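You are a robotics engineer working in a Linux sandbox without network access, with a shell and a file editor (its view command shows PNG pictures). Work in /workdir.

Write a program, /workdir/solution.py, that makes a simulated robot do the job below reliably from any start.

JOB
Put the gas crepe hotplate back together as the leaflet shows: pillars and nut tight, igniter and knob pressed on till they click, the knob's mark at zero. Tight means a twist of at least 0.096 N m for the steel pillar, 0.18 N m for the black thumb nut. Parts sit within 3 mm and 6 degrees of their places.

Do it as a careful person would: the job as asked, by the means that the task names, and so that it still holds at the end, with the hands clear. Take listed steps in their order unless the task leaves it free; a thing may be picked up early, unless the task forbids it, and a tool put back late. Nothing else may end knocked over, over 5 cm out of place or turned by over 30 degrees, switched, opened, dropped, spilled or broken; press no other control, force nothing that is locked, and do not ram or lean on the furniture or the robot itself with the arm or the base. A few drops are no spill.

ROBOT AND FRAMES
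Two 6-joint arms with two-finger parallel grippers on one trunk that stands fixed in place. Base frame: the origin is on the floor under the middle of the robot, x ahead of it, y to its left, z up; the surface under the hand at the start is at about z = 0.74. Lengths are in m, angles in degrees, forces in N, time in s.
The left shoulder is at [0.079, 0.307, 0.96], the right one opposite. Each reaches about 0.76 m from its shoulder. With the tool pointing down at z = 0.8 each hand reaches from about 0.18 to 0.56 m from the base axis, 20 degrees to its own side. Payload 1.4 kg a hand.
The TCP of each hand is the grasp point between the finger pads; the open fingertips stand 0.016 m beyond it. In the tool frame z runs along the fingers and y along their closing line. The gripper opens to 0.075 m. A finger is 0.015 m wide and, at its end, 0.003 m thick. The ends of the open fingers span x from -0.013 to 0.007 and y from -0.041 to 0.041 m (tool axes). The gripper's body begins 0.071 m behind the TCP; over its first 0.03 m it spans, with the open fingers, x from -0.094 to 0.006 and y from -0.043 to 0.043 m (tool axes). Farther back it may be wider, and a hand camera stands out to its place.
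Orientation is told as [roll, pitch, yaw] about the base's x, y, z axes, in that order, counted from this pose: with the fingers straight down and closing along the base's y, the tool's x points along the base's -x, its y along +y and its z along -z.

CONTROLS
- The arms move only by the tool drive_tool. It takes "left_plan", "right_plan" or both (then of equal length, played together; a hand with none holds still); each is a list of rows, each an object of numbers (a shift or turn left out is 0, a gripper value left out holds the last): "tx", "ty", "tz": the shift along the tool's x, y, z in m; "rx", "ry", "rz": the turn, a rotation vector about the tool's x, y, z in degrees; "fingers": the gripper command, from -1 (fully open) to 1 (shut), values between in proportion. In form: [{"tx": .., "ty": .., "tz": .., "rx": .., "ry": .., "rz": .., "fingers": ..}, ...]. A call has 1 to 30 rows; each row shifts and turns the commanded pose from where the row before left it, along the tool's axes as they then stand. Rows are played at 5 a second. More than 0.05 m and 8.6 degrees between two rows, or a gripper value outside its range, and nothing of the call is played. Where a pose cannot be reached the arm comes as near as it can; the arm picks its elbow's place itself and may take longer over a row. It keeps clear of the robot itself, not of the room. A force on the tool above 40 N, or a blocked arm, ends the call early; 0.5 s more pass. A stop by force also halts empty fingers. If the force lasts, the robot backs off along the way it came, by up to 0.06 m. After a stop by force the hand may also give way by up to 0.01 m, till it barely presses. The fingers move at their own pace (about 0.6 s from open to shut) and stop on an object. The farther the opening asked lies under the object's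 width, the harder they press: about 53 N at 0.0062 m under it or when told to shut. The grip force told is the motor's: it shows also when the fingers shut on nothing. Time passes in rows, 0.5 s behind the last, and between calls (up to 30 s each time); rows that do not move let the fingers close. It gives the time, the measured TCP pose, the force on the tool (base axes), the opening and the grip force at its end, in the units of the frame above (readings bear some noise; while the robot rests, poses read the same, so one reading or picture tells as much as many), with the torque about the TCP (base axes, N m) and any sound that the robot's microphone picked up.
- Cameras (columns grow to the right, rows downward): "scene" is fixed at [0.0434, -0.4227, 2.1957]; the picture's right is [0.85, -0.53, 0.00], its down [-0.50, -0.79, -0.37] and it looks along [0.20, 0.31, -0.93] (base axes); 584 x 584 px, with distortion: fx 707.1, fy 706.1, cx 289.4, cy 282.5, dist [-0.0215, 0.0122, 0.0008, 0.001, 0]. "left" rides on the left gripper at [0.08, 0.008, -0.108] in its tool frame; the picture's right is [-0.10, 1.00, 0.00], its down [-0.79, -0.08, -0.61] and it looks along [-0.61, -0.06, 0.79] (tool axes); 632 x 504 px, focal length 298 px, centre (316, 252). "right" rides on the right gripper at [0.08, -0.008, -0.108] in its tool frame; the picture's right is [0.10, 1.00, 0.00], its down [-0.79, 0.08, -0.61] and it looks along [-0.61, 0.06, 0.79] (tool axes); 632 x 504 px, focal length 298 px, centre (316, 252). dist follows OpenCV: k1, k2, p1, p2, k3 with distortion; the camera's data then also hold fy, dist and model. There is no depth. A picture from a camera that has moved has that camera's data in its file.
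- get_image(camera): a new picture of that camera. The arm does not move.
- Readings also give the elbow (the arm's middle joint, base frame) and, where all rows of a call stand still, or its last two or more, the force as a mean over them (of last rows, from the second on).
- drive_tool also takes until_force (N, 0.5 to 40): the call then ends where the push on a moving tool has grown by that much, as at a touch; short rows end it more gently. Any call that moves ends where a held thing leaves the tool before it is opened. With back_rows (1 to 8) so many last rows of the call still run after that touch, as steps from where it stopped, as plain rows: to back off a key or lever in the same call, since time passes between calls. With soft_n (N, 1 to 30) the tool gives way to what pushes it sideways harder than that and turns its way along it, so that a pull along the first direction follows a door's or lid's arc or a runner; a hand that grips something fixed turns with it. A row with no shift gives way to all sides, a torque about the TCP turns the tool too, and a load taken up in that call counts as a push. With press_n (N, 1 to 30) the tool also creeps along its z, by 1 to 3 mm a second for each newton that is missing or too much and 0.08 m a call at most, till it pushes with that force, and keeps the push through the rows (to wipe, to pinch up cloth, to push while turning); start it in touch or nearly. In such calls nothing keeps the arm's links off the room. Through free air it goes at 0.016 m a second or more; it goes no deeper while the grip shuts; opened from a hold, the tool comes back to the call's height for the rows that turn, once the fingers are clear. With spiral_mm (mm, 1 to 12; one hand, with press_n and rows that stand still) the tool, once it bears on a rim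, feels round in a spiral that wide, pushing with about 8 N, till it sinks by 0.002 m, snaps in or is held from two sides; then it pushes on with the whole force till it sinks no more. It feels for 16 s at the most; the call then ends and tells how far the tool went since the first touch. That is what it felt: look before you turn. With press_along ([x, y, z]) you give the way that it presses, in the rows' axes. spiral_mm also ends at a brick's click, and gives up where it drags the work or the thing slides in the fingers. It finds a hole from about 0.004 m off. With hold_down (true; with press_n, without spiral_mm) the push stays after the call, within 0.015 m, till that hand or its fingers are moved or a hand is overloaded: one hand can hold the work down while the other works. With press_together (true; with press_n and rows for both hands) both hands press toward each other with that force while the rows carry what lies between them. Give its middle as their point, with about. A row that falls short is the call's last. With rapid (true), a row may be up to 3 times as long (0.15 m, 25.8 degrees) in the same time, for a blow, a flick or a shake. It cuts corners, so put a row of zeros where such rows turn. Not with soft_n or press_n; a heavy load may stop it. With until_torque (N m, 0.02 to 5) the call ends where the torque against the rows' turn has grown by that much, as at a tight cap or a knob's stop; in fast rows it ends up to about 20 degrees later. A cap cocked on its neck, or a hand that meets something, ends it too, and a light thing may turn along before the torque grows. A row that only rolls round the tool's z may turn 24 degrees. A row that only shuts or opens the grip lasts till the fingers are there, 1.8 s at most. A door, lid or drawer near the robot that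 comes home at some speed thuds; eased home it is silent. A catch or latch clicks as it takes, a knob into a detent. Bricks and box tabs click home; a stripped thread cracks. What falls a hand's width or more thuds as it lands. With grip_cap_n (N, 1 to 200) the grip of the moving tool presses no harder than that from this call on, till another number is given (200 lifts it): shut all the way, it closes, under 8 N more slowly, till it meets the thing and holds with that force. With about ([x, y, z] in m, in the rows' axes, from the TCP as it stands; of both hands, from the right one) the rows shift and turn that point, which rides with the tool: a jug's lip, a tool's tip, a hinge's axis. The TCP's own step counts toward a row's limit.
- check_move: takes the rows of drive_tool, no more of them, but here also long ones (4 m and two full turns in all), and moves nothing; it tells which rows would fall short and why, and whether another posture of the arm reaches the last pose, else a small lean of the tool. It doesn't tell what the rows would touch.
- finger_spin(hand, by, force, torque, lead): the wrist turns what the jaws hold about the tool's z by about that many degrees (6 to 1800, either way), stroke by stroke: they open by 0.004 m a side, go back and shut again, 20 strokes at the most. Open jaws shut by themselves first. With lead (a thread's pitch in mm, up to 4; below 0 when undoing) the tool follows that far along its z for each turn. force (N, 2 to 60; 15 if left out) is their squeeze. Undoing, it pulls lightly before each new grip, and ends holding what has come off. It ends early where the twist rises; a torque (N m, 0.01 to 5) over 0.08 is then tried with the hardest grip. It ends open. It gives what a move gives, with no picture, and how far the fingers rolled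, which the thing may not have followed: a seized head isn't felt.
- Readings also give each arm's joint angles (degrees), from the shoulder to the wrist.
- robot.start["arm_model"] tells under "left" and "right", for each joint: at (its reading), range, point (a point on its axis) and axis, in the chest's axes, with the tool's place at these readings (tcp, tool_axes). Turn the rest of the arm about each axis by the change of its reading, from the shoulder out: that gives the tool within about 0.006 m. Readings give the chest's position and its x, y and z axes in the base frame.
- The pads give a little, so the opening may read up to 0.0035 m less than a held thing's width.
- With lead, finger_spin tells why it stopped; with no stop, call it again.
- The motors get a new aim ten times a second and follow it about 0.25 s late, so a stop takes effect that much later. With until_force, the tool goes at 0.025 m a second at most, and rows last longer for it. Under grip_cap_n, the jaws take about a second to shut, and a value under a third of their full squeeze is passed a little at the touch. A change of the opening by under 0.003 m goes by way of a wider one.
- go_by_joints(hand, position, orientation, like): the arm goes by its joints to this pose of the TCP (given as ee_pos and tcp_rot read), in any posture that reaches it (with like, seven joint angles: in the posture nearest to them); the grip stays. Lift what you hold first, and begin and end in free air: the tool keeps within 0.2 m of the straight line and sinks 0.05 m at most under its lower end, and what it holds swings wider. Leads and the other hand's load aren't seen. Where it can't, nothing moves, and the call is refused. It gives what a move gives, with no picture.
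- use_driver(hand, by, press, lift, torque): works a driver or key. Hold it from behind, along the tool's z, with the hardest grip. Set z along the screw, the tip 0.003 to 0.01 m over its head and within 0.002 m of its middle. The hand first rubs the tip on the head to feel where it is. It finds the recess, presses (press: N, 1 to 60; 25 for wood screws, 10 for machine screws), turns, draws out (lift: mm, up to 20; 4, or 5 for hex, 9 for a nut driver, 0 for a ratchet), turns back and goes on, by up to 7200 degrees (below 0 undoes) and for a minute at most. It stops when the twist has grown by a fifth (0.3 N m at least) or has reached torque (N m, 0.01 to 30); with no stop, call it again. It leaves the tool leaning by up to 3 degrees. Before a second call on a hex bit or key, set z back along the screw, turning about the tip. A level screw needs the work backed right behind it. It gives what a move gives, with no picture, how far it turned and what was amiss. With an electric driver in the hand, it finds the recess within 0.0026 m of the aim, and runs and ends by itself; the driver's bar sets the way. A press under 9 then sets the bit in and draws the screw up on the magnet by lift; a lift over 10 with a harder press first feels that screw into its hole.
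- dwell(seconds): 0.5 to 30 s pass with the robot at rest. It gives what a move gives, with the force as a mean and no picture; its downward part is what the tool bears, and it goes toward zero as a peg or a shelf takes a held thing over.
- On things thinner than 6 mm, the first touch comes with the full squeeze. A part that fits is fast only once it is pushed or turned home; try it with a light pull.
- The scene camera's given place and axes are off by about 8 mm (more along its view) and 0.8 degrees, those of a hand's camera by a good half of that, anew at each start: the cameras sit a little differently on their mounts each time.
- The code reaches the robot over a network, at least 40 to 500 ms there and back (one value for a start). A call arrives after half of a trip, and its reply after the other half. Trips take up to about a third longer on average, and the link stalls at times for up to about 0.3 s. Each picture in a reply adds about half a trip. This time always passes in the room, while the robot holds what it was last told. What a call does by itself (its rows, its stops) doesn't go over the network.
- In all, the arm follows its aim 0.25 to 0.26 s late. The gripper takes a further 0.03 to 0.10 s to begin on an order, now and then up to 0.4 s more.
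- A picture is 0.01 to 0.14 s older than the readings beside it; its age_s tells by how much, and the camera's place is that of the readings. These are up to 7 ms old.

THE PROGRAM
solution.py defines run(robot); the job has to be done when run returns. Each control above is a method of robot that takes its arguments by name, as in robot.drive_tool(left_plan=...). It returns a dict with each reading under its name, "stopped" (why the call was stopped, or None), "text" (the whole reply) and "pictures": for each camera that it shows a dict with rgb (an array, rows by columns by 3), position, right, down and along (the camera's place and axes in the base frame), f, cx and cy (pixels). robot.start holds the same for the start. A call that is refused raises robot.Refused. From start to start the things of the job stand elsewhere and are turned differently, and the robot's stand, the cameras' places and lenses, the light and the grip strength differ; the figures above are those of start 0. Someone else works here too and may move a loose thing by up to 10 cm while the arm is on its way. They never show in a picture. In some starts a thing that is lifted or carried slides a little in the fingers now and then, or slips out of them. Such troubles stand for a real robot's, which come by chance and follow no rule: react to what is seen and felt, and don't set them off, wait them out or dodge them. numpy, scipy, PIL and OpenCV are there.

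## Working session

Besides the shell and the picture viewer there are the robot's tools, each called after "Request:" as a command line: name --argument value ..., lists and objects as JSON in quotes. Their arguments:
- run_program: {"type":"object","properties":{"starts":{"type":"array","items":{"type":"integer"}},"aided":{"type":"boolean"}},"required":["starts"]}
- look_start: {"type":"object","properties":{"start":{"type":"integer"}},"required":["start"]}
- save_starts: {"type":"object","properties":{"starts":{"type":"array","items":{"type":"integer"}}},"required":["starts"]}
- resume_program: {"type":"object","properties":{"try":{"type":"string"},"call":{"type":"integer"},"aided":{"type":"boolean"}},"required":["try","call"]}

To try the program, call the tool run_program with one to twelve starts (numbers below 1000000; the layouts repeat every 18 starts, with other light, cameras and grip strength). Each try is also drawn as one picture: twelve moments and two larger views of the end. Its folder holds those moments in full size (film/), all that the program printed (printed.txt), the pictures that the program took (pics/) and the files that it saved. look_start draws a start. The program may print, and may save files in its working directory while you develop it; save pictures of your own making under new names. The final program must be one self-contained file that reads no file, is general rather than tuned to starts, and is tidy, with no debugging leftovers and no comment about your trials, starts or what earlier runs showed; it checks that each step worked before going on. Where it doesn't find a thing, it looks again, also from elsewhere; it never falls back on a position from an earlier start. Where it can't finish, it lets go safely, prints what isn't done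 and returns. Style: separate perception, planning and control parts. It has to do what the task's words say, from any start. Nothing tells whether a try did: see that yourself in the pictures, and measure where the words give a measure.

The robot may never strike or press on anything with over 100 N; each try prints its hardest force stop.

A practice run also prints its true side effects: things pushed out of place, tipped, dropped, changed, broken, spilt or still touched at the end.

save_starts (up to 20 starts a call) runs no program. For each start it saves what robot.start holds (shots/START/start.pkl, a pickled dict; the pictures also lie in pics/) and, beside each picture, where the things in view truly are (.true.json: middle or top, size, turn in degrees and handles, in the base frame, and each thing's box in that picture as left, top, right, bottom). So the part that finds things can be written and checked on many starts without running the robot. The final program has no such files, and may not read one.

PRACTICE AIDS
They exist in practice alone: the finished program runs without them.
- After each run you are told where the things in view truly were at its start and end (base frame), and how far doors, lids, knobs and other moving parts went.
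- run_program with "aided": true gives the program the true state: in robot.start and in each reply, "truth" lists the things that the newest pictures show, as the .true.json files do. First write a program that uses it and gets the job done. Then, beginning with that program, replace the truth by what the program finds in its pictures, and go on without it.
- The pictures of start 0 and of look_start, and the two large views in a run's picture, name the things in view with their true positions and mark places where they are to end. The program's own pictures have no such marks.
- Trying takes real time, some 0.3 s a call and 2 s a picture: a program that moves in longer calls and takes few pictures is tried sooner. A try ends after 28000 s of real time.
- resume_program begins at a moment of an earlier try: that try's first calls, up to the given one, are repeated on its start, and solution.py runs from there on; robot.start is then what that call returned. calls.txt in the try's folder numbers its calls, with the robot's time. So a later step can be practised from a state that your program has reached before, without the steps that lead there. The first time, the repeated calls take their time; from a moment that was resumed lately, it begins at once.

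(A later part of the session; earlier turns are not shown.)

View /workdir/view/a.png

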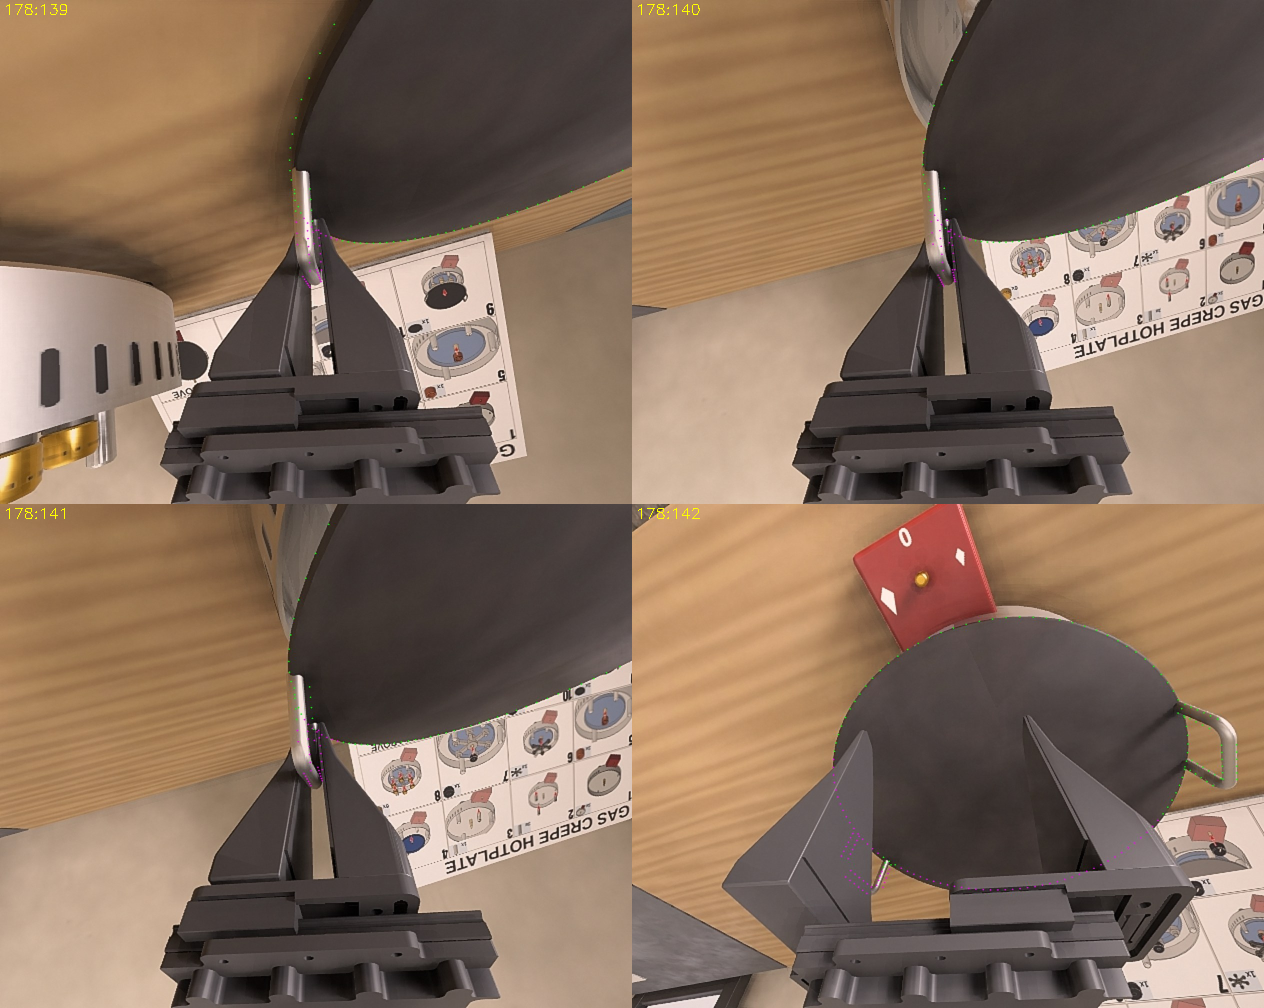

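```bash
cd /workdir; for d in runs/02[012]_start*; do [ -f $d/trace.txt ] || continue; awk -v d=${d#runs/} '/== baking plate/{on=1; print d, $0; next} /==/{on=0} on && /sight|check|!!|over/{print "    ", $0}' $d/trace.txt | sed -E 's/ +/ /g; s/\[ /[/g; s/ \]/]/g; s/drift//; s/part \[[^]]*\]//; s/^ [0-9]+ [0-9]+s/  /; s/over \[[^]]*\]//' | cut -c1-120; done | head -150
```

```text
021_start127 841 1970s == baking plate left True cost 0.9 lean 18/18 [480. 462.7 741.9] 
   sight False  [0. 0. 0. 0. 0. 0.]  tru [-0.5 0.2 3.7] T1 Y-90 z128 
   sight False  [0. 0. 0. 0. 0. 0.]  tru [-2.4 -0.6 3.6] T0 Y-88 z113 
    q [35.5 47.9 58.1 64.4 107.2 37.2] 
   check True 0.90/93 [2.7 0.5 -0.2 0. -0.2 2.3] tru [1.1 -0.6 -0.2] T0 Y-88 z101 #107
   !! the baking plate sits askew 
021_start127 876 2041s == baking plate left True cost 0.9 lean 18/18 [440.1 177.4 842.6] 
   sight False  [0. 0. 0. 0. 0. 0.]  tru [-0.9 -1.4 2.7] T2 Y-90 z127 
   sight False  [0. 0. 0. 0. 0. 0.]  tru [-0.9 -1.9 2.5] T0 Y-90 z114 
    q [-5. 24.1 97.8 39.1 76.4 0.1] 
   check True 0.90/89 [3.3 0.8 0.4 0.1 -0.1 0.8] tru [1.7 -0.2 0.4] T0 Y-90 z101 #113
   !! the baking plate sits askew 
021_start127 911 2112s == baking plate left True cost 0.9 lean 18/18 [440.7 176.8 843.1] 
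   sight False  [0. 0. 0. 0. 0. 0.]  tru [-2.1 -2.1 3.3] T2 Y-90 z125 
   sight False  [0. 0. 0. 0. 0. 0.]  tru [-2.6 -1.8 2.2] T0 Y-90 z114 
    q [-5.2 24. 98.2 38.7 76. 0.3] 
   check True 0.91/90 [3. 0.2 0.8 0.1 -0.2 0.4] tru [0.5 -0.8 0.8] T0 Y-90 z101 #119
   !! the baking plate sits askew 
021_start127 948 2187s == baking plate left True cost 0.9 lean 18/18 [440.9 176.7 843.5] 
   sight False  [0. 0. 0. 0. 0. 0.]  tru [-2.8 0.1 2.3] T2 Y-90 z126 
   sight False  [0. 0. 0. 0. 0. 0.]  tru [-3. -0.6 3.1] T1 Y-90 z111 
    q [-5.2 24. 97.8 39.1 76.2 0.5] 
   check True 0.93/87 [3.9 0.3 0.5 0.1 0.1 0.6] tru [1.5 0.3 0.5] T0 Y-90 z101 #125
   !! the baking plate sits askew 
   !! GIVE UP 
021_start131 770 1958s == baking plate left True cost 0.9 lean 18/18 [414. 460. 741.] 
   sight True  [-1. -3.5 -2.9 -0.8 0.5 0.1]  tru [-0.4 0.2 0.4] T2 Y-91 z128 
   sight False  [-1. -3.5 -2.9 -0.8 0.5 0.1]  tru [-0.6 -0.1 1.1] T1 Y-91 z115 
    q [43.6 50.2 54.4 70.5 111.8 35.2] 
   check True 0.77/106 [1.9 1.2 -4. 4.8 -3.2 -0.1] tru [1.2 0. -0.1] T6 Y-91 z80 #138
   !! the baking plate sits askew 
021_start131 806 2033s == baking plate left True cost 0.9 lean 19/18 [402.6 132. 837.8] 
   sight False  [0. 0. 0. 0. 0. 0.]  tru [-0.5 0.4 2.4] T2 Y-91 z127 
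   sight False  [0. 0. 0. 0. 0. 0.]  tru [-0.9 0.7 2.4] T1 Y-91 z111 
    q [3. 18.4 106.6 37.9 80.8 1.9] 
   check True 0.82/104 [3.7 0.5 -3.9 4.7 -3.6 -0.] tru [0.8 -0.7 0.] T6 Y-91 z80 #144
   !! the baking plate sits askew 
021_start131 841 2102s == baking plate left True cost 0.9 lean 19/18 [405.1 131.5 838.] 
   sight False  [0. 0. 0. 0. 0. 0.]  tru [4.6 -1.8 2.2] T2 Y-93 z123 
   sight False  [0. 0. 0. 0. 0. 0.]  tru [4.6 -2.2 2.1] T1 Y-93 z111 
    q [2.7 17.2 108.3 36.4 80.2 -0.] 
   check True 0.83/104 [-0.6 2.4 -3.8 4.9 -3.3 -1.7] tru [0.6 -0.8 0.1] T6 Y-92 z80 #150
   !! the baking plate sits askew 
021_start131 876 2171s == baking plate left True cost 0.9 lean 19/18 [400.7 133.5 838.1] 
   sight False  [0. 0. 0. 0. 0. 0.]  tru [-3.8 1.2 2.1] T2 Y-90 z126 
   sight False  [0. 0. 0. 0. 0. 0.]  tru [-4.3 0.2 2.7] T1 Y-91 z110 
    q [3.2 19.4 105.2 39. 81. 1.1] 
   check True 0.81/105 [4.1 0.6 -3.8 4.9 -3.2 -1.] tru [1.4 -0.6 0.] T6 Y-92 z80 #156
   !! the baking plate sits askew 
   !! GIVE UP 
021_start132 513 1430s == baking plate left True cost 0.9 lean 18/18 [475.5 489.2 740.6] 
   sight False  [0. 0. 0. 0. 0. 0.]  tru [1.6 1.9 3.2] T1 Y-92 z131 
   sight False  [0. 0. 0. 0. 0. 0.]  tru [-0.5 1.1 2.6] T1 Y-92 z110 
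    q [33.3 58. 40.5 75.6 108.9 26.4] 
   check True 0.88/90 [1.3 0.5 0. 0.3 -0.1 2.] tru [0.7 -0.4 0.] T0 Y-91 z101 #102
021_start135 596 1613s == baking plate left True cost 0.9 lean 18/18 [538.8 240.6 739.7] 
   sight False  [0. 0. 0. 0. 0. 0.]  tru [0. -1.2 2.4] T1 Y-89 z130 
   sight False  [0. 0. 0. 0. 0. 0.]  tru [2.7 -0.3 6.6] T1 Y-90 z111 
    q [20.1 44. 67.7 49.1 83.4 24.] 
   sight False  [0. 0. 0. 0. 0. 0.]  tru [13.8 -4.7 6.3] T2 Y-95 z100 
    q [20.5 42. 70.8 46.7 84.9 24.7] 
   sight False  [0. 0. 0. 0. 0. 0.]  tru [13.1 -4.9 7.3] T5 Y-94 z94 
    q [20.3 42.7 69.6 47.8 84.7 25.3] 
   !! a baking plate does not go on 
    q [-30.9 58. 66. 45.2 78. 7.1] 
021_start135 681 1825s == baking plate left True cost 3.9 lean 18/18 [540. 400. 739.7] 
   !! the left arm stopped: stopped in row 29 (left hand): the held thing left the tool; the commanded pose is now the m
   !! a baking plate is not to be found 
   !! a baking plate is not to be found 
   !! GIVE UP 
021_start140 928 2442s == baking plate left True cost 0.9 lean 18/18 [536.9 346.3 741.8] 
   sight False  [0. 0. 0. 0. 0. 0.]  tru [7.6 -2.8 3.7] T2 Y-93 z124 
   sight False  [0. 0. 0. 0. 0. 0.]  tru [6.8 -2.4 3.5] T1 Y-92 z107 
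    q [9.2 36.6 79.2 44.3 82.5 9.8] 
   check True 0.82/111 [-1.9 1.2 2.4 -0.1 -1.4 0.5] tru [2. -0.5 0.4] T1 Y-92 z99 #149
   !! the baking plate sits askew 
021_start140 967 2525s == baking plate right True cost 0.9 lean 19/18 [486. 77.4 845.4] 
   sight False  [0. 0. 0. 0. 0. 0.]  tru [3.3 2. 5.3] T2 Y-94 z126 
   sight False  [0. 0. 0. 0. 0. 0.]  tru [2.9 3.5 5.] T1 Y-94 z106 
    q [26.9 42.9 69.8 45. 87.2 36.4] 
   sight False  [0. 0. 0. 0. 0. 0.]  tru [3.5 3.3 3.1] T3 Y-89 z103 
    q [27.1 44.8 65.2 49.6 88.7 41.4] 
   check True 0.63/141 [1.3 -0.8 1.1 -0.5 0.4 -0.7] tru [3.9 2.7 1.1] T0 Y-96 z101 #157
021_start141 736 2022s == baking plate left True cost 1.7 lean 27/27 [570.5 343.5 740.4] 
   !! the fingers do not get round a baking plate 
021_start141 752 2057s == baking plate left True cost 6.2 lean 36/36 [577.5 340.5 740.6] 
   !! a baking plate is not where it was 
021_start141 763 2076s == baking plate left True cost 7.5 lean 27/27 [562.3 332. 740.3] 
   sight False  [0. 0. 0. 0. 0. 0.]  tru [0.2 0.5 3.6] T2 Y-81 z122 
   sight False  [0. 0. 0. 0. 0. 0.]  tru [-0.8 1.6 3.6] T1 Y-82 z109 
    q [14.7 49.2 59.4 48. 88. 23.2] 
   check True 0.58/152 [0.5 -1.2 0.9 -0.2 -0.4 5.2] tru [0.9 -0. 0.9] T0 Y-83 z101 #139
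   !! the baking plate sits askew 
021_start141 799 2154s == baking plate left True cost 1.5 lean 27/27 [560.8 18.9 842.2] 
   sight False  [0. 0. 0. 0. 0. 0.]  tru [-4.4 0. 4.3] T1 Y-84 z125 
   sight False  [0. 0. 0. 0. 0. 0.]  tru [-0.1 -0. 3.9] T1 Y-85 z111 
    q [14.3 49.5 59.3 47.6 85.8 18.9] 
   check True 0.53/151 [1.2 -0.2 0.8 -0.2 -0.3 1.2] tru [0.5 -0. 0.8] T0 Y-87 z101 #145
021_start144 607 1594s == baking plate left True cost 0.9 lean 18/18 [485.5 349.9 739.7] 
   sight False  [0. 0. 0. 0. 0. 0.]  tru [-0.5 1.6 2.5] T1 Y-91 z130 
   sight False  [0. 0. 0. 0. 0. 0.]  tru [-0.8 1.3 1.8] T1 Y-92 z112 
    q [11.8 28.1 92.9 43.9 81.4 14.] 
   check True 0.71/114 [2. -0.8 0.4 -0.1 -0.1 0.6] tru [0.5 0.5 0.4] T0 Y-92 z101 #116
022_start169 595 2113s == baking plate left True cost 0.9 lean 18/18 [485.6 349. 740.7] 
   sight True  [-0.8 0.9 -0.6 0.1 0.1 -0.1]  tru [-1. -0.4 2.] T1 Y-88 z125 
   sight False  [-0.8 0.9 -0.6 0.1 0.1 -0.1]  tru [-1.5 -0.5 2.3] T1 Y-89 z113 
    q [9.3 31.5 88. 46.4 79.1 9.4] 
   check True 0.70/118 [1.7 0.1 0.9 0.2 -0.5 0.2] tru [0. -1. 0.9] T0 Y-90 z101 #138
022_start171 581 1872s == baking plate left True cost 0.9 lean 18/18 [539.2 242.2 740.4] 
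   sight False  [0. 0. 0. 0. 0. 0.]  tru [-2.3 -0.7 2.2] T1 Y-90 z131 
   sight False  [0. 0. 0. 0. 0. 0.]  tru [-2.7 -0.5 1.7] T0 Y-90 z113 
    q [19.6 46.8 62.5 53.6 81.7 24.7] 
   check True 0.63/125 [1.9 1. 0.3 -0.3 -0.6 -0.4] tru [0.2 0.1 0.3] T0 Y-90 z101 #128
022_start176 606 2061s == baking plate left True cost 0.9 lean 18/18 [535.4 346.5 740.8] 
   sight False  [0. 0. 0. 0. 0. 0.]  tru [-1.8 -0.7 4.] T2 Y-91 z123 
   sight False  [0. 0. 0. 0. 0. 0.]  tru [-1.4 0.1 4.5] T1 Y-91 z109 
    q [9. 38.4 76. 47.2 81.9 10.4] 
   check True 0.65/103 [-0.2 0.6 0.7 0.8 -0.5 1.5] tru [-0.9 -0.4 0.7] T0 Y-91 z101 #135
022_start178 657 2139s == baking plate left True cost 3.2 lean 36/36 [583.1 498.1 740.6] 
   sight False  [0. 0. 0. 0. 0. 0.]  tru [6. 0.4 5.1] T1 Y93 z123 
   sight False  [0. 0. 0. 0. 0. 0.]  tru [7.1 0.8 2.8] T1 Y95 z105 
    q [31.6 57.7 45. 50. 117.6 22.9] 
   check True 0.73/97 [-5.5 -4.2 2.5 0.8 -1.1 4.4] tru [2.6 -0.8 0.5] T3 Y95 z98 #142
   !! the baking plate sits askew 
   !! the hotplate's body is not where it was 
   !! the hotplate's body is not where it was 
   !! the hotplate's body is not where it was 
   !! GIVE UP 
```

```bash
cd /workdir; sed -n 95,209p src/a_kin.py; cat src/m_motion.py
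```

```text
    def shifted(self, by):
        return Pose(self.p + by, self.R)

    def raised(self, by):
        return Pose(self.p + UP * by, self.R)

    def turned(self, R, about):
        return Pose(about + R @ (self.p - about), R @ self.R)

    def nudged(self, x):
        """Shifted by x[:3] (mm) and turned by x[3:] (degrees), both in the parent's axes."""
        return Pose(self.p + np.asarray(x[:3]) / 1000, rot_vec(x[3:6]) @ self.R)

    def minus(self, other):
        """The nudge that leads from other to this pose."""
        return np.r_[(self.p - other.p) * 1000, vec_of(self.R @ other.R.T)]

    def blend(self, other, t):
        return self.nudged(other.minus(self) * t)

    @property
    def yaw(self):
        return heading(self.R[:, 0])

    @property
    def tilt(self):
        return angle_between(self.R[:, 2], UP)


def arm_base(hand):
    return np.array([0.06, 0.3 * SIDE[hand], 0.96])


def nearest_hand(point):
    return "left" if point[1] > 0 else "right"


def forward(hand, q):
    """The tool's pose for six joint angles."""
    s = SIDE[hand]
    swivel = rot_z(-s * q[0])
    elbow = arm_base(hand) + swivel[:, 0] * 0.02 + swivel @ rot_y(q[1])[:, 2] * UPPER_ARM
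    knuckle = elbow + swivel @ rot_y(q[1] + q[2] - 90) @ FOREARM
    pitched = swivel @ rot_y(q[1] + q[2] + q[3] - 180)
    R = pitched @ rot_x(s * (q[4] - 90)) @ rot_z(s * q[5]) @ TOOL_DOWN
    return Pose(knuckle - pitched[:, 2] * WRIST_LINK + R @ WRIST_TO_TCP, R)


def inverse(hand, tool):
    """Joint angles (elbow up) for a tool pose; a pose too far off gives the stretched arm."""
    s = SIDE[hand]
    w = tool.p - tool.R @ WRIST_TO_TCP - arm_base(hand)
    swivel = heading(w)
    M = rot_z(-swivel) @ tool.R @ TOOL_DOWN
    pitch = math.degrees(math.atan2(M[0, 2], M[2, 2]))
    lean = -math.degrees(math.asin(float(np.clip(M[1, 2], -1, 1))))
    roll = math.degrees(math.atan2(M[1, 0], M[1, 1]))
    ahead = math.hypot(w[0], w[1]) - 0.02 + WRIST_LINK * math.sin(math.radians(pitch))
    above = w[2] + WRIST_LINK * math.cos(math.radians(pitch))
    c = (ahead ** 2 + above ** 2 - UPPER_ARM ** 2 - FOREARM_LENGTH ** 2) / (2 * UPPER_ARM * FOREARM_LENGTH)
    c = min(1.0, max(-1.0, c))
    bend = math.acos(c)
    q2 = math.degrees(math.atan2(ahead, above)
                      - math.atan2(FOREARM_LENGTH * math.sin(bend), UPPER_ARM + FOREARM_LENGTH * c))
    q3 = math.degrees(bend) + FOREARM_BEND
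    return np.array([-s * swivel, q2, q3, pitch + 180 - q2 - q3, 90 + s * lean, s * roll])


def clamped(q):
    return np.clip(q, JOINT_RANGE[:, 0] + 0.8, JOINT_RANGE[:, 1] - 0.8)


def joint_margin(q):
    """Degrees left to the nearest joint limit or to the stretched elbow."""
    return float(min((q - JOINT_RANGE[:, 0]).min(), (JOINT_RANGE[:, 1] - q).min(), (q[2] - FOREARM_BEND - 8) / 2))


class Linkage:
    """An arm's true kinematics, between its joint readings and the tool's real pose.

    The errors are six joint offsets, and the shift (mm) and tilt (degrees) of the arm's footing.
    The drift is what a picture has shown of the remaining error at the present place."""

    TIP = Pose([0.0006, 0.0, 0.0018])

    def __init__(self, hand, errors, drift=Pose()):
        self.hand, self.offsets = hand, errors[:6]
        tilted = Pose().turned(rot_vec([errors[8], errors[9] - 0.8, 0]), arm_base(hand))
        self.footing = drift @ tilted.shifted([0.002 + errors[6] / 1000, errors[7] / 1000, 0])
        self.unfooting, self.untip = self.footing.inv(), self.TIP.inv()

    def deviation(self, q):
        """True minus read angles: the offsets and the sag under the arm's own weight."""
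        upper, fore, lean, side, roll = np.radians([q[1], q[1] + q[2] - FOREARM_BEND, 180 - q[1] - q[2] - q[3], q[4] - 90, q[5]])
        wrist = math.sin(lean) - 0.1 * math.cos(lean) * math.cos(roll)
        return self.offsets + [0, 0.2 + 0.34 * (math.sin(upper) + 0.6 * math.sin(fore) + 0.17 * math.sin(lean)), 0.18,
                               0.58 * wrist + 0.15 * math.tanh(12 * wrist), -0.38 * math.cos(lean) * math.sin(side), 0]

    def pose(self, q):
        return self.footing @ forward(self.hand, q + self.deviation(q)) @ self.TIP

    def joints(self, pose):
        q = inverse(self.hand, self.unfooting @ pose @ self.untip)
        return q - self.deviation(q - self.offsets)


def read_pose(reply, hand):
    roll, pitch, yaw = reply[hand + "_tcp_rot"]
    return Pose(reply[hand + "_ee_pos"], rot_z(yaw) @ rot_y(pitch) @ rot_x(roll) @ TOOL_DOWN)


def tool_axes(yaw, lean=0.0):
    """Axes of a tool whose fingers lean by so many degrees from straight down toward the heading yaw."""
    return rot_z(yaw) @ rot_y(-lean) @ TOOL_DOWN

# ======================================================================================
# Control: moving the arms
# ======================================================================================

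ROW_SHIFT, ROW_TURN, ROW_JOINT, ROWS_PER_CALL = 0.045, 8.4, 10.0, 30
ROW_KEYS = ("tx", "ty", "tz", "rx", "ry", "rz")
STIFFNESS = np.radians([80.0, 80.0, 80.0, 10.0, 10.0, 10.0])
DITHER = np.array([0.3, 0.8, -0.7, 0.6, 0.6, 0.5])


class Setback(Exception):
    """A step did not work out; it may be tried again."""


class Short(Setback):
    """An arm did not get as far as it was told to."""


class Blocked(Setback):
    """No free way was found, and nothing has moved."""


def fingers_for(opening):
    return float(np.clip(1 - 2 * opening / MAX_OPENING, -1, 1))


def strain(hand, q, force, point):
    """How far beyond q the joints must aim to exert a force at a point (tool frame), in degrees."""
    here = forward(hand, q).apply(point)
    levers = np.array([forward(hand, q + d).apply(point) - here for d in np.eye(6) * 0.01]) / math.radians(0.01)
    return levers @ force / STIFFNESS


class Arm:
    """One arm. All poses given to it and told by it are true ones, corrected by the calibration.

    The joints stick within a few tenths of a degree of their aim. A fading dither leaves them in
    the middle of that play, where the readings also tell where the aim is."""

    def __init__(self, robot, hand, calibration):
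        self.robot, self.hand, self.calibration = robot, hand, calibration
        self.load, self.drift, self.sounds = None, Pose(), ""
        self.absorb(robot.start)
        self.aim = self.q

    def absorb(self, reply):
        self.reply = reply
        self.q = inverse(self.hand, read_pose(reply, self.hand))
        self.opening, self.squeezing = reply[self.hand + "_width"], reply[self.hand + "_gripper_force"] > 5
        self.sounds += str(reply.get("heard", ""))
        return reply

    @property
    def linkage(self):
        return self.calibration.linkage(self.hand, self.drift)

    @property
    def pose(self):
        return self.linkage.pose(self.q)

    def rows(self, joints, shift=ROW_SHIFT, turn=ROW_TURN):
        """Rows that lead the aim through these joint angles; the aim is taken to follow them."""
        rows = []
        for goal in map(clamped, joints):
            for count in itertools.count(1 + int(np.abs(goal - self.aim).max() / ROW_JOINT)):
                chain = [forward(self.hand, self.aim + (goal - self.aim) * k / count) for k in range(count + 1)]
                steps = [a.inv() @ b for a, b in zip(chain, chain[1:])]
                if all(length(step.p) <= shift and length(vec_of(step.R)) <= turn for step in steps):
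                    break
            rows += [dict(zip(ROW_KEYS, map(float, np.r_[step.p, vec_of(step.R)]))) for step in steps]
            self.aim = goal
        return rows

    def play(self, rows, **options):
        for first in range(0, len(rows), ROWS_PER_CALL):
            try:
                reply = self.absorb(self.robot.drive_tool(**{self.hand + "_plan": rows[first:first + ROWS_PER_CALL]}, **options))
            except self.robot.Refused as refusal:
                reply = {"stopped": str(refusal)}
            short = [reply[key] for key in reply if "out of reach" in key]
            if reply["stopped"] or short:
                self.aim = self.q
                raise (Setback if reply["stopped"] else Short)(f"the {self.hand} arm stopped: {reply['stopped'] or short[0]}")

    def joints(self, poses):
        linkage = self.linkage
        return [self.loaded(linkage.joints(pose)) for pose in poses]

    def loaded(self, q):
        return q if self.load is None else q + strain(self.hand, q, *self.load)

    def move(self, *poses, opening=None, shift=ROW_SHIFT, turn=ROW_TURN, rest=0, **options):
        rows = self.rows(self.joints(poses), shift, turn) + [{} for _ in range(rest)]
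        if opening is not None:
            rows[0]["fingers"] = fingers_for(opening)
        self.play(rows, **options)

    @staticmethod
    def dither(q):
        """The nearer the elbow is to straight, the less shoulder and elbow may shake without it reading as a force."""
        share = np.clip((q[2] - FOREARM_BEND) / 34, 0.3, 1)
        return DITHER * [1, share, share, 1, 1, 1]

    def settle(self, *poses, within=0.9, tries=3, shake=1.0, opening=None, **pace):
        """Moves in free air through these poses and brings the tool exactly to the last."""
        joints = self.joints(poses)
        for attempt in range(tries):
            dither = self.dither(joints[-1]) * shake
            fading = [joints[-1] + dither * size * (-1) ** k for k, size in enumerate(np.linspace(1, 0.25, 8))]
            rows = self.rows(joints, **pace) + self.rows(fading + joints[-1:])
            if opening is not None:
                rows[0]["fingers"], opening = fingers_for(opening), None
            self.play(rows)
            self.aim, joints = self.aim + (self.loaded(self.q) - self.aim) * (0.6 if attempt else 0.9), joints[-1:]
            if length(poses[-1].minus(self.pose) * [1, 1, 0.4, 1, 1, 0.5]) < within:
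                break

    def creep(self, *poses, shake=0.6, rest=0, **options):
        """A slow move through close poses; a steady dither keeps the joints from sticking."""
        joints = self.joints(poses)
        shaken = [q + self.dither(q) * shake * (-1) ** k for k, q in enumerate(joints)]
        self.play(self.rows(shaken + joints[-1:]) + [{} for _ in range(rest)], **options)

    def turn(self, *poses, torque):
        """Turns what the fingers hold through these poses. Tells whether it resisted with this torque."""
        try:
            self.move(*poses, until_torque=torque)
        except Setback as stop:
            dbg("turn stop", str(stop)[22:80])  #DBG
            if self.opening < 0.003 or not any(words in str(stop) for words in ("torque grew", "left the tool")):
                raise
            return True
        return False

    def regrip(self, *poses, opening, force):
        """Opens the fingers, moves through these poses and shuts them again."""
        self.play([{"fingers": fingers_for(opening)}] + self.rows(self.joints(poses)) + [{}, {}, {"fingers": 1.0}], grip_cap_n=force)

    def twist(self, point):  #DBG
        force, moment = (np.array(self.reply[self.hand + key]) for key in ("_wrist_force", "_moment"))  #DBG
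        return float((moment + np.cross(self.pose.p - point, force))[2])  #DBG

    def relax(self):
        """Takes all strain off the tool where it is."""
        self.load = None
        self.play(self.rows([self.q], shift=0.004))

    def grip(self, force):
        self.play([{"fingers": 1.0}], grip_cap_n=force)

    def open(self, opening):
        self.play([{"fingers": fingers_for(opening)}])

    def picture(self):
        reply = self.robot.get_image(camera=self.hand)
        self.sounds += str(reply.get("heard", ""))
        view = self.calibration.place_view(View(reply["pictures"][self.hand], self.hand, self.opening))
        view.camera = self.drift @ view.camera
        return view
```

```bash
cd /workdir; cat src/k_space.py; sed -n 1,60p src/l_plan.py
```

```text
# ======================================================================================
# Planning: free space, paths and places to look from
# ======================================================================================

FAR, OWN_MARGIN, LEAST_BEND = 0.03, 0.02, 34.0
SIGHT_LINE = np.array([-math.sin(math.radians(20)), 0.0, math.cos(math.radians(20))])


def finger_balls():
    """Balls (x, y, z, radius) that fill one finger, y counted from its pad."""
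    balls = []
    for z, thickness in ((16, 3), (9, 3.6), (1, 4.6), (-9, 6), (-20, 9.5), (-33, 14), (-48, 19), (-64, 23)):
        r = thickness / 2
        front, back = 6 - 0.04 * z - r, -12 - 0.66 * (16 - z) + r
        balls += [(x, r, z, r) for x in np.linspace(back, front, 2 + int((front - back) / max(7, thickness)))]
    return np.array(balls) / 1000


def hand_balls():
    """Balls that fill the gripper's body, its rail, the camera on its bracket and the wrist."""
    balls = [(x, y, z, 18) for x in (-76, -55, -33, -12) for y in (-25, 0, 25) for z in (-89, -115, -140)]
    balls += [(x, y, -84, 13) for x in (-70, -45, -20, 0) for y in (-52, 52)]
    balls += [(x, y, z, 12) for x, z in ((83, -112), (70, -126)) for y in (-18, -6, 6, 18)]
    balls += [(48, 0, -135, 14), (24, 0, -140, 16), (-44, 0, -170, 40), (-44, 0, -215, 40)]
    return np.array(balls) / 1000


FINGER_BALLS, HAND_BALLS = finger_balls(), hand_balls()


def gripper_balls(opening):
    finger = FINGER_BALLS + [0, opening / 2, 0, 0]
    return np.concatenate([finger, finger * [1, -1, 1, 1], HAND_BALLS])


def load_balls(kind, in_tool):
    """Balls round a held thing, in the tool's frame."""
    if isinstance(kind, Turned):
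        points, radius = np.outer(np.linspace(0.005, kind.height - 0.005, 5), UP), kind.radius
    else:
        points, radius = np.array([bearing(a) * r * kind.radius for a in range(0, 360, 12) for r in (0.3, 0.6, 0.95)]), 0.008
    return np.c_[in_tool.apply(points), np.full(len(points), radius)]


def rest_pose(hand):
    yaw = 40 * SIDE[hand]
    return Pose(arm_base(hand) + bearing(yaw) * 0.24 + UP * 0.02, tool_axes(yaw))


# What each hand can meet of the robot itself: the deck, the upper arms, and the other hand at rest.
DECK = Block(*DECK_CORNERS)
OWN_PARTS = {hand: [DECK, Drum(0.1, 0.96, 1.3, rest_pose(OTHER[hand]).p)] + [Drum(0.06, 0.86, 1.3, arm_base(side)) for side in HANDS]
             for hand in HANDS}


def own_gaps(hand, balls, poses):
    """For each pose, how far these balls are outside the margin that the robot keeps from itself."""
    points = np.array([pose.apply(balls[:, :3]) for pose in poses])
    gaps, near = np.full(len(poses), FAR), points[..., 0].min(1) < 0.4
    if near.any():
        gaps[near] = (np.min([solid.distance(points[near]) for solid in OWN_PARTS[hand]], 0) - balls[:, 3]).min(1) - OWN_MARGIN
    return gaps


class Space:
    """The table and the things on it, as obstacles, and the hands' poses that have met with trouble."""

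    def __init__(self, table, things, shunned=()):
        self.table, self.things, self.shunned = table, list(things), shunned

    def without(self, *things):
        return Space(self.table, [t for t in self.things if t not in things], self.shunned)

    def troubles(self, hand, pose):
        return sum(who == hand and length(other.p - pose.p) < 0.1 and np.trace(other.R.T @ pose.R) > 2.85 for who, other in self.shunned)

    def gaps(self, balls, poses):
        """For each pose, the least gap of these balls to the things, and that to the table."""
        points = np.array([pose.apply(balls[:, :3]) for pose in poses])
        radii = np.broadcast_to(balls[:, 3], points.shape[:2])
        gaps, above = np.full(radii.shape, FAR), points[..., 2] - radii - self.table
        for thing in self.things:
            if thing.pose.tilt < 45:
                near = ((above < thing.pose.p[2] - self.table + thing.kind.height + thing.kind.radius * thing.pose.tilt / 57 + FAR)
                        & (np.hypot(*np.moveaxis(points[..., :2] - thing.pose.p[:2], -1, 0)) - radii < thing.kind.radius + FAR))
            else:
                near = np.linalg.norm(points - thing.middle, axis=-1) - radii < thing.kind.height + FAR
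            if near.any():
                gaps[near] = np.minimum(gaps[near], thing.distance(points[near]) - radii[near])
        return gaps.min(1), above.min(1)

    def clearance(self, balls, poses):
        return float(np.min(self.gaps(balls, poses)))


def within_reach(linkage, pose, anchor=None):
    """The pose, drawn in as far as the elbow needs and pushed out from the robot's own parts.

    No more is asked of it than holds for the anchor, a pose from which it was raised."""
    hand, balls = linkage.hand, gripper_balls(0.04)
    bend = min(LEAST_BEND, linkage.joints(anchor)[2] - 0.1) if anchor else LEAST_BEND
    gap = min(0.0, own_gaps(hand, balls, [anchor])[0] - 1e-4) if anchor else 0.0
    for _ in range(100):
        if linkage.joints(pose)[2] < bend:
            pose = pose.shifted(unit((arm_base(hand) - pose.p) * [1, 1, 0]) * 0.001)
        elif own_gaps(hand, balls, [pose])[0] < gap:
            pose = pose.shifted([0.002, 0.0, 0.0])
        else:
            break
    return pose


def between(linkage, first, last):
    """Poses along the straight way in joint space."""
    a, b = clamped(linkage.joints(first)), clamped(linkage.joints(last))
    count = 2 + int(np.max(np.abs(b - a) * [1, 1, 1, 0.5, 0.5, 0.3]) / 1.5)
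    return [linkage.pose(a + (b - a) * t) for t in np.linspace(0, 1, count)]


def column(linkage, pose, height, step=0.025):
    """Poses from this one up to a height, as straight as the arm allows."""
    rises = np.linspace(0, height - pose.p[2], 2 + int(max(height - pose.p[2], 0) / step))[1:]
    return [within_reach(linkage, pose.raised(rise), pose if rise < 0.04 else None) for rise in rises if rise > 0.001]


def crossings(linkage, first, last):
    """Ways from one pose to another: the straight one, then ways that swing out from the robot's chest."""
    yield [first, last]
    middle = linkage.pose(clamped((linkage.joints(first) + linkage.joints(last)) / 2))
    for out in (0.05, 0.1) if middle.p[0] < 0.35 else ():
        yield [first, middle.shifted([out, 0.0, 0.0]), last]


def stays_clear(space, balls, poses):
    """Whether the later poses come no nearer to any thing than the first one is, or than is safe."""
    gaps = space.gaps(balls, poses)[0]
    return gaps.min() > min(gaps[0], 0.006) - 0.003


def plan_path(linkage, start, goal, space, balls, margin=0.018):
    """Up, across and down again, at the lowest height that keeps the margins; it halts at the corners. None if there is no way."""
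    best, best_room = None, -math.inf
    for height in min(start.p[2], goal.p[2]) + np.arange(0, 0.3, 0.015):
        up, down = column(linkage, start, height), column(linkage, goal, height)
        if not stays_clear(space, balls, [goal] + down):
            break
        for way in crossings(linkage, ([start] + up)[-1], ([goal] + down)[-1]):
            poses = [pose for a, b in zip(way, way[1:]) for pose in between(linkage, a, b)]
            own, gap = own_gaps(linkage.hand, balls, poses), space.clearance(balls, poses)
            room = min(gap - margin, own.min() - min(own[0], own[-1], 0.0) + 0.003)
            if room > best_room and gap > 0.004:
                best, best_room = up + up[-1:] + way[1:-1] + down[-1:] + down[::-1] + [goal], room
            if room >= 0:
                return best
    return best


def plan_look(linkage, target, distance, space, earlier=(), steep=1.0, floor=0.0, side=None):
    """A tool pose whose camera sees the target from about that distance, unlike the earlier poses, and if it can from a side."""
    hand, balls, options = linkage.hand, gripper_balls(MAX_OPENING), []
    toward, others = heading(target - arm_base(hand)), [linkage.joints(pose) for pose in earlier]
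    leans, turns = (range(-40, 45, 10), range(-75, 76, 15)) if side is None else (range(-60, 45, 10), range(-105, 106, 15))
    for scale, lean, turn in itertools.product((1, 1.25, 1.55, 1.9, 2.4, 3.0), leans, turns):
        R = tool_axes(toward + turn, lean)
        pose = Pose(target - R @ (SIGHT_LINE * distance * scale + MOUNT[hand].p), R)
        q = linkage.joints(pose)
        if joint_margin(q) > 5 and q[2] > LEAST_BEND and pose.p[2] > space.table + floor:
            likeness = max((1 - min(length((q - other) * [1, 1, 1, 1, 1, 0.6]) / 55, 1) for other in others), default=0)
            slant = ((lean + 10) / 50) ** 2 if side is None else (angle_between(-R @ SIGHT_LINE, side) / 30) ** 2
            options.append((2 * math.log(scale) + steep * slant + 0.2 * (turn / 75) ** 2 + 3 * likeness, pose))
    for _, pose in sorted(options, key=lambda option: option[0]):
        sight = np.linspace(pose.apply(MOUNT[hand].p), target + [-0.01, 0.0, 0.0], 20)
        if (own_gaps(hand, balls, [pose])[0] > 0.005 and DECK.distance(sight).min() > 0 and space.clearance(balls, [pose]) > 0.025
                and space.clearance(balls, [pose] + column(linkage, pose, space.table + 0.2)) > 0.015):
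            return pose
    return None
# ======================================================================================
# Planning: holds, and the legs by which a part gets to its seat
# ======================================================================================

YAWS = np.arange(0, 360, 10)
STAGING_COST, DRAG_COST, TROUBLE_COST = 2.5, 10.0, 3.0
STROKE_REACH, BODY_SHIFT = 0.705, 0.041
SHIELD_FLARE, LYING_ROOM = 8.0, 0.033

# For each kind: the width between the pads, the height of the fingertips over its foot, and the grip force.
GRIPS = {PILLAR: (0.018, 0.040, 42), IGNITER: (0.016, 0.031, 30), SLEEVE: (0.025, 0.005, 35), NUT: (0.027, 0.0065, 40),
         CAP: (0.0255, 0.004, 35), KNOB: (0.035, 0.006, 35), BURNER: (0.0355, 0.0118, 200), SHIELD: (0.005, 0.006, 200),
         PLATE: (0.005, None, 200), POST: (0.012, 0.022, 200), NOZZLE: (0.024, 0.004, 15)}

# For each kind, over its seat: the top of its peg, and a height that it gets under only by going on.
FITS = {PILLAR: (0.010, 0.0065), IGNITER: (0.012, 0.006), SHIELD: (0.054, 0.009), SLEEVE: (0.0505, 0.004), BURNER: (0.0305, 0.004),
        NUT: (0.012, 0.008), CAP: (0.009, 0.004), PLATE: (0.007, 0.007), KNOB: (0.012, 0.006)}


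class Hold:
    """A way to hold a part: the tool's pose in the part's frame, before a turn about the part's axis.

    A hold that drags has the shut fingers lying on the part's top."""

    def __init__(self, kind, tool, cost=0.0, drags=False):
        self.kind, self.tool, self.cost, self.drags = kind, tool, cost, drags
        self.width, _, self.force = GRIPS[kind]
        self.opening = 0.0 if drags else self.width + (0.014 if kind in (SHIELD, PLATE) else 0.012)

    def at(self, pose, yaw):
        return pose @ Pose(R=rot_z(yaw)) @ self.tool

    @property
    def blindness(self):
        """The cost of seeing a small part from the side, where its distance is hard to tell."""
        slant = angle_between(self.tool.R @ -MOUNT["left"].p, -UP)
        return (max(slant - 64, 0) / 7.5) ** 2 if isinstance(self.kind, Turned) else 0.0

    def way_out(self, pose, yaw):
        """The direction in which the open fingers come off the part."""
        return pose.R @ rot_z(yaw) @ HANDLES[0].R[:, 2] if self.kind is PLATE else UP


def pinch(point, lean, pad):
    """The leaning tool that has a point (x, z) of its pads at this point."""
    R = tool_axes(0, lean)
    return Pose(point - R @ [pad[0], 0.0, pad[1]], R)


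def holds_of(kind):
    height = GRIPS[kind][1]
    if kind in (PILLAR, IGNITER):
        leans = (-120, -110, -100, -90, -55, -50, -45, -40, -20, -10, 0, 10, 20, 30, 37, 44, 50, 55, 60, 65, 70, 90, 100, 110, 120)
        tips = np.interp(np.abs(leans), (70, 90, 100, 120), (0.016, 0.012, 0.012, 0.015))
        return [Hold(kind, pinch(UP * (height + 0.012 * (60 < lean < 80)), lean, (-0.003, tip))) for lean, tip in zip(leans, tips)]
    if kind is POST:
        return [Hold(kind, pinch(UP * height, lean, (-0.003, 0.008))) for lean in (30, 37, 44, 50, 55)]
    if kind is PLATE:
        return [Hold(kind, HANDLES[0] @ Pose(R=rot_z(turn)) @ pinch(np.array([HANDLE_LEG, 0, -0.031]), lean, (-0.002, 0.0165)),
                     abs(lean - 20) / 30) for turn in (0, 180) for lean in (5, 15, 25, 35, 45)]
```

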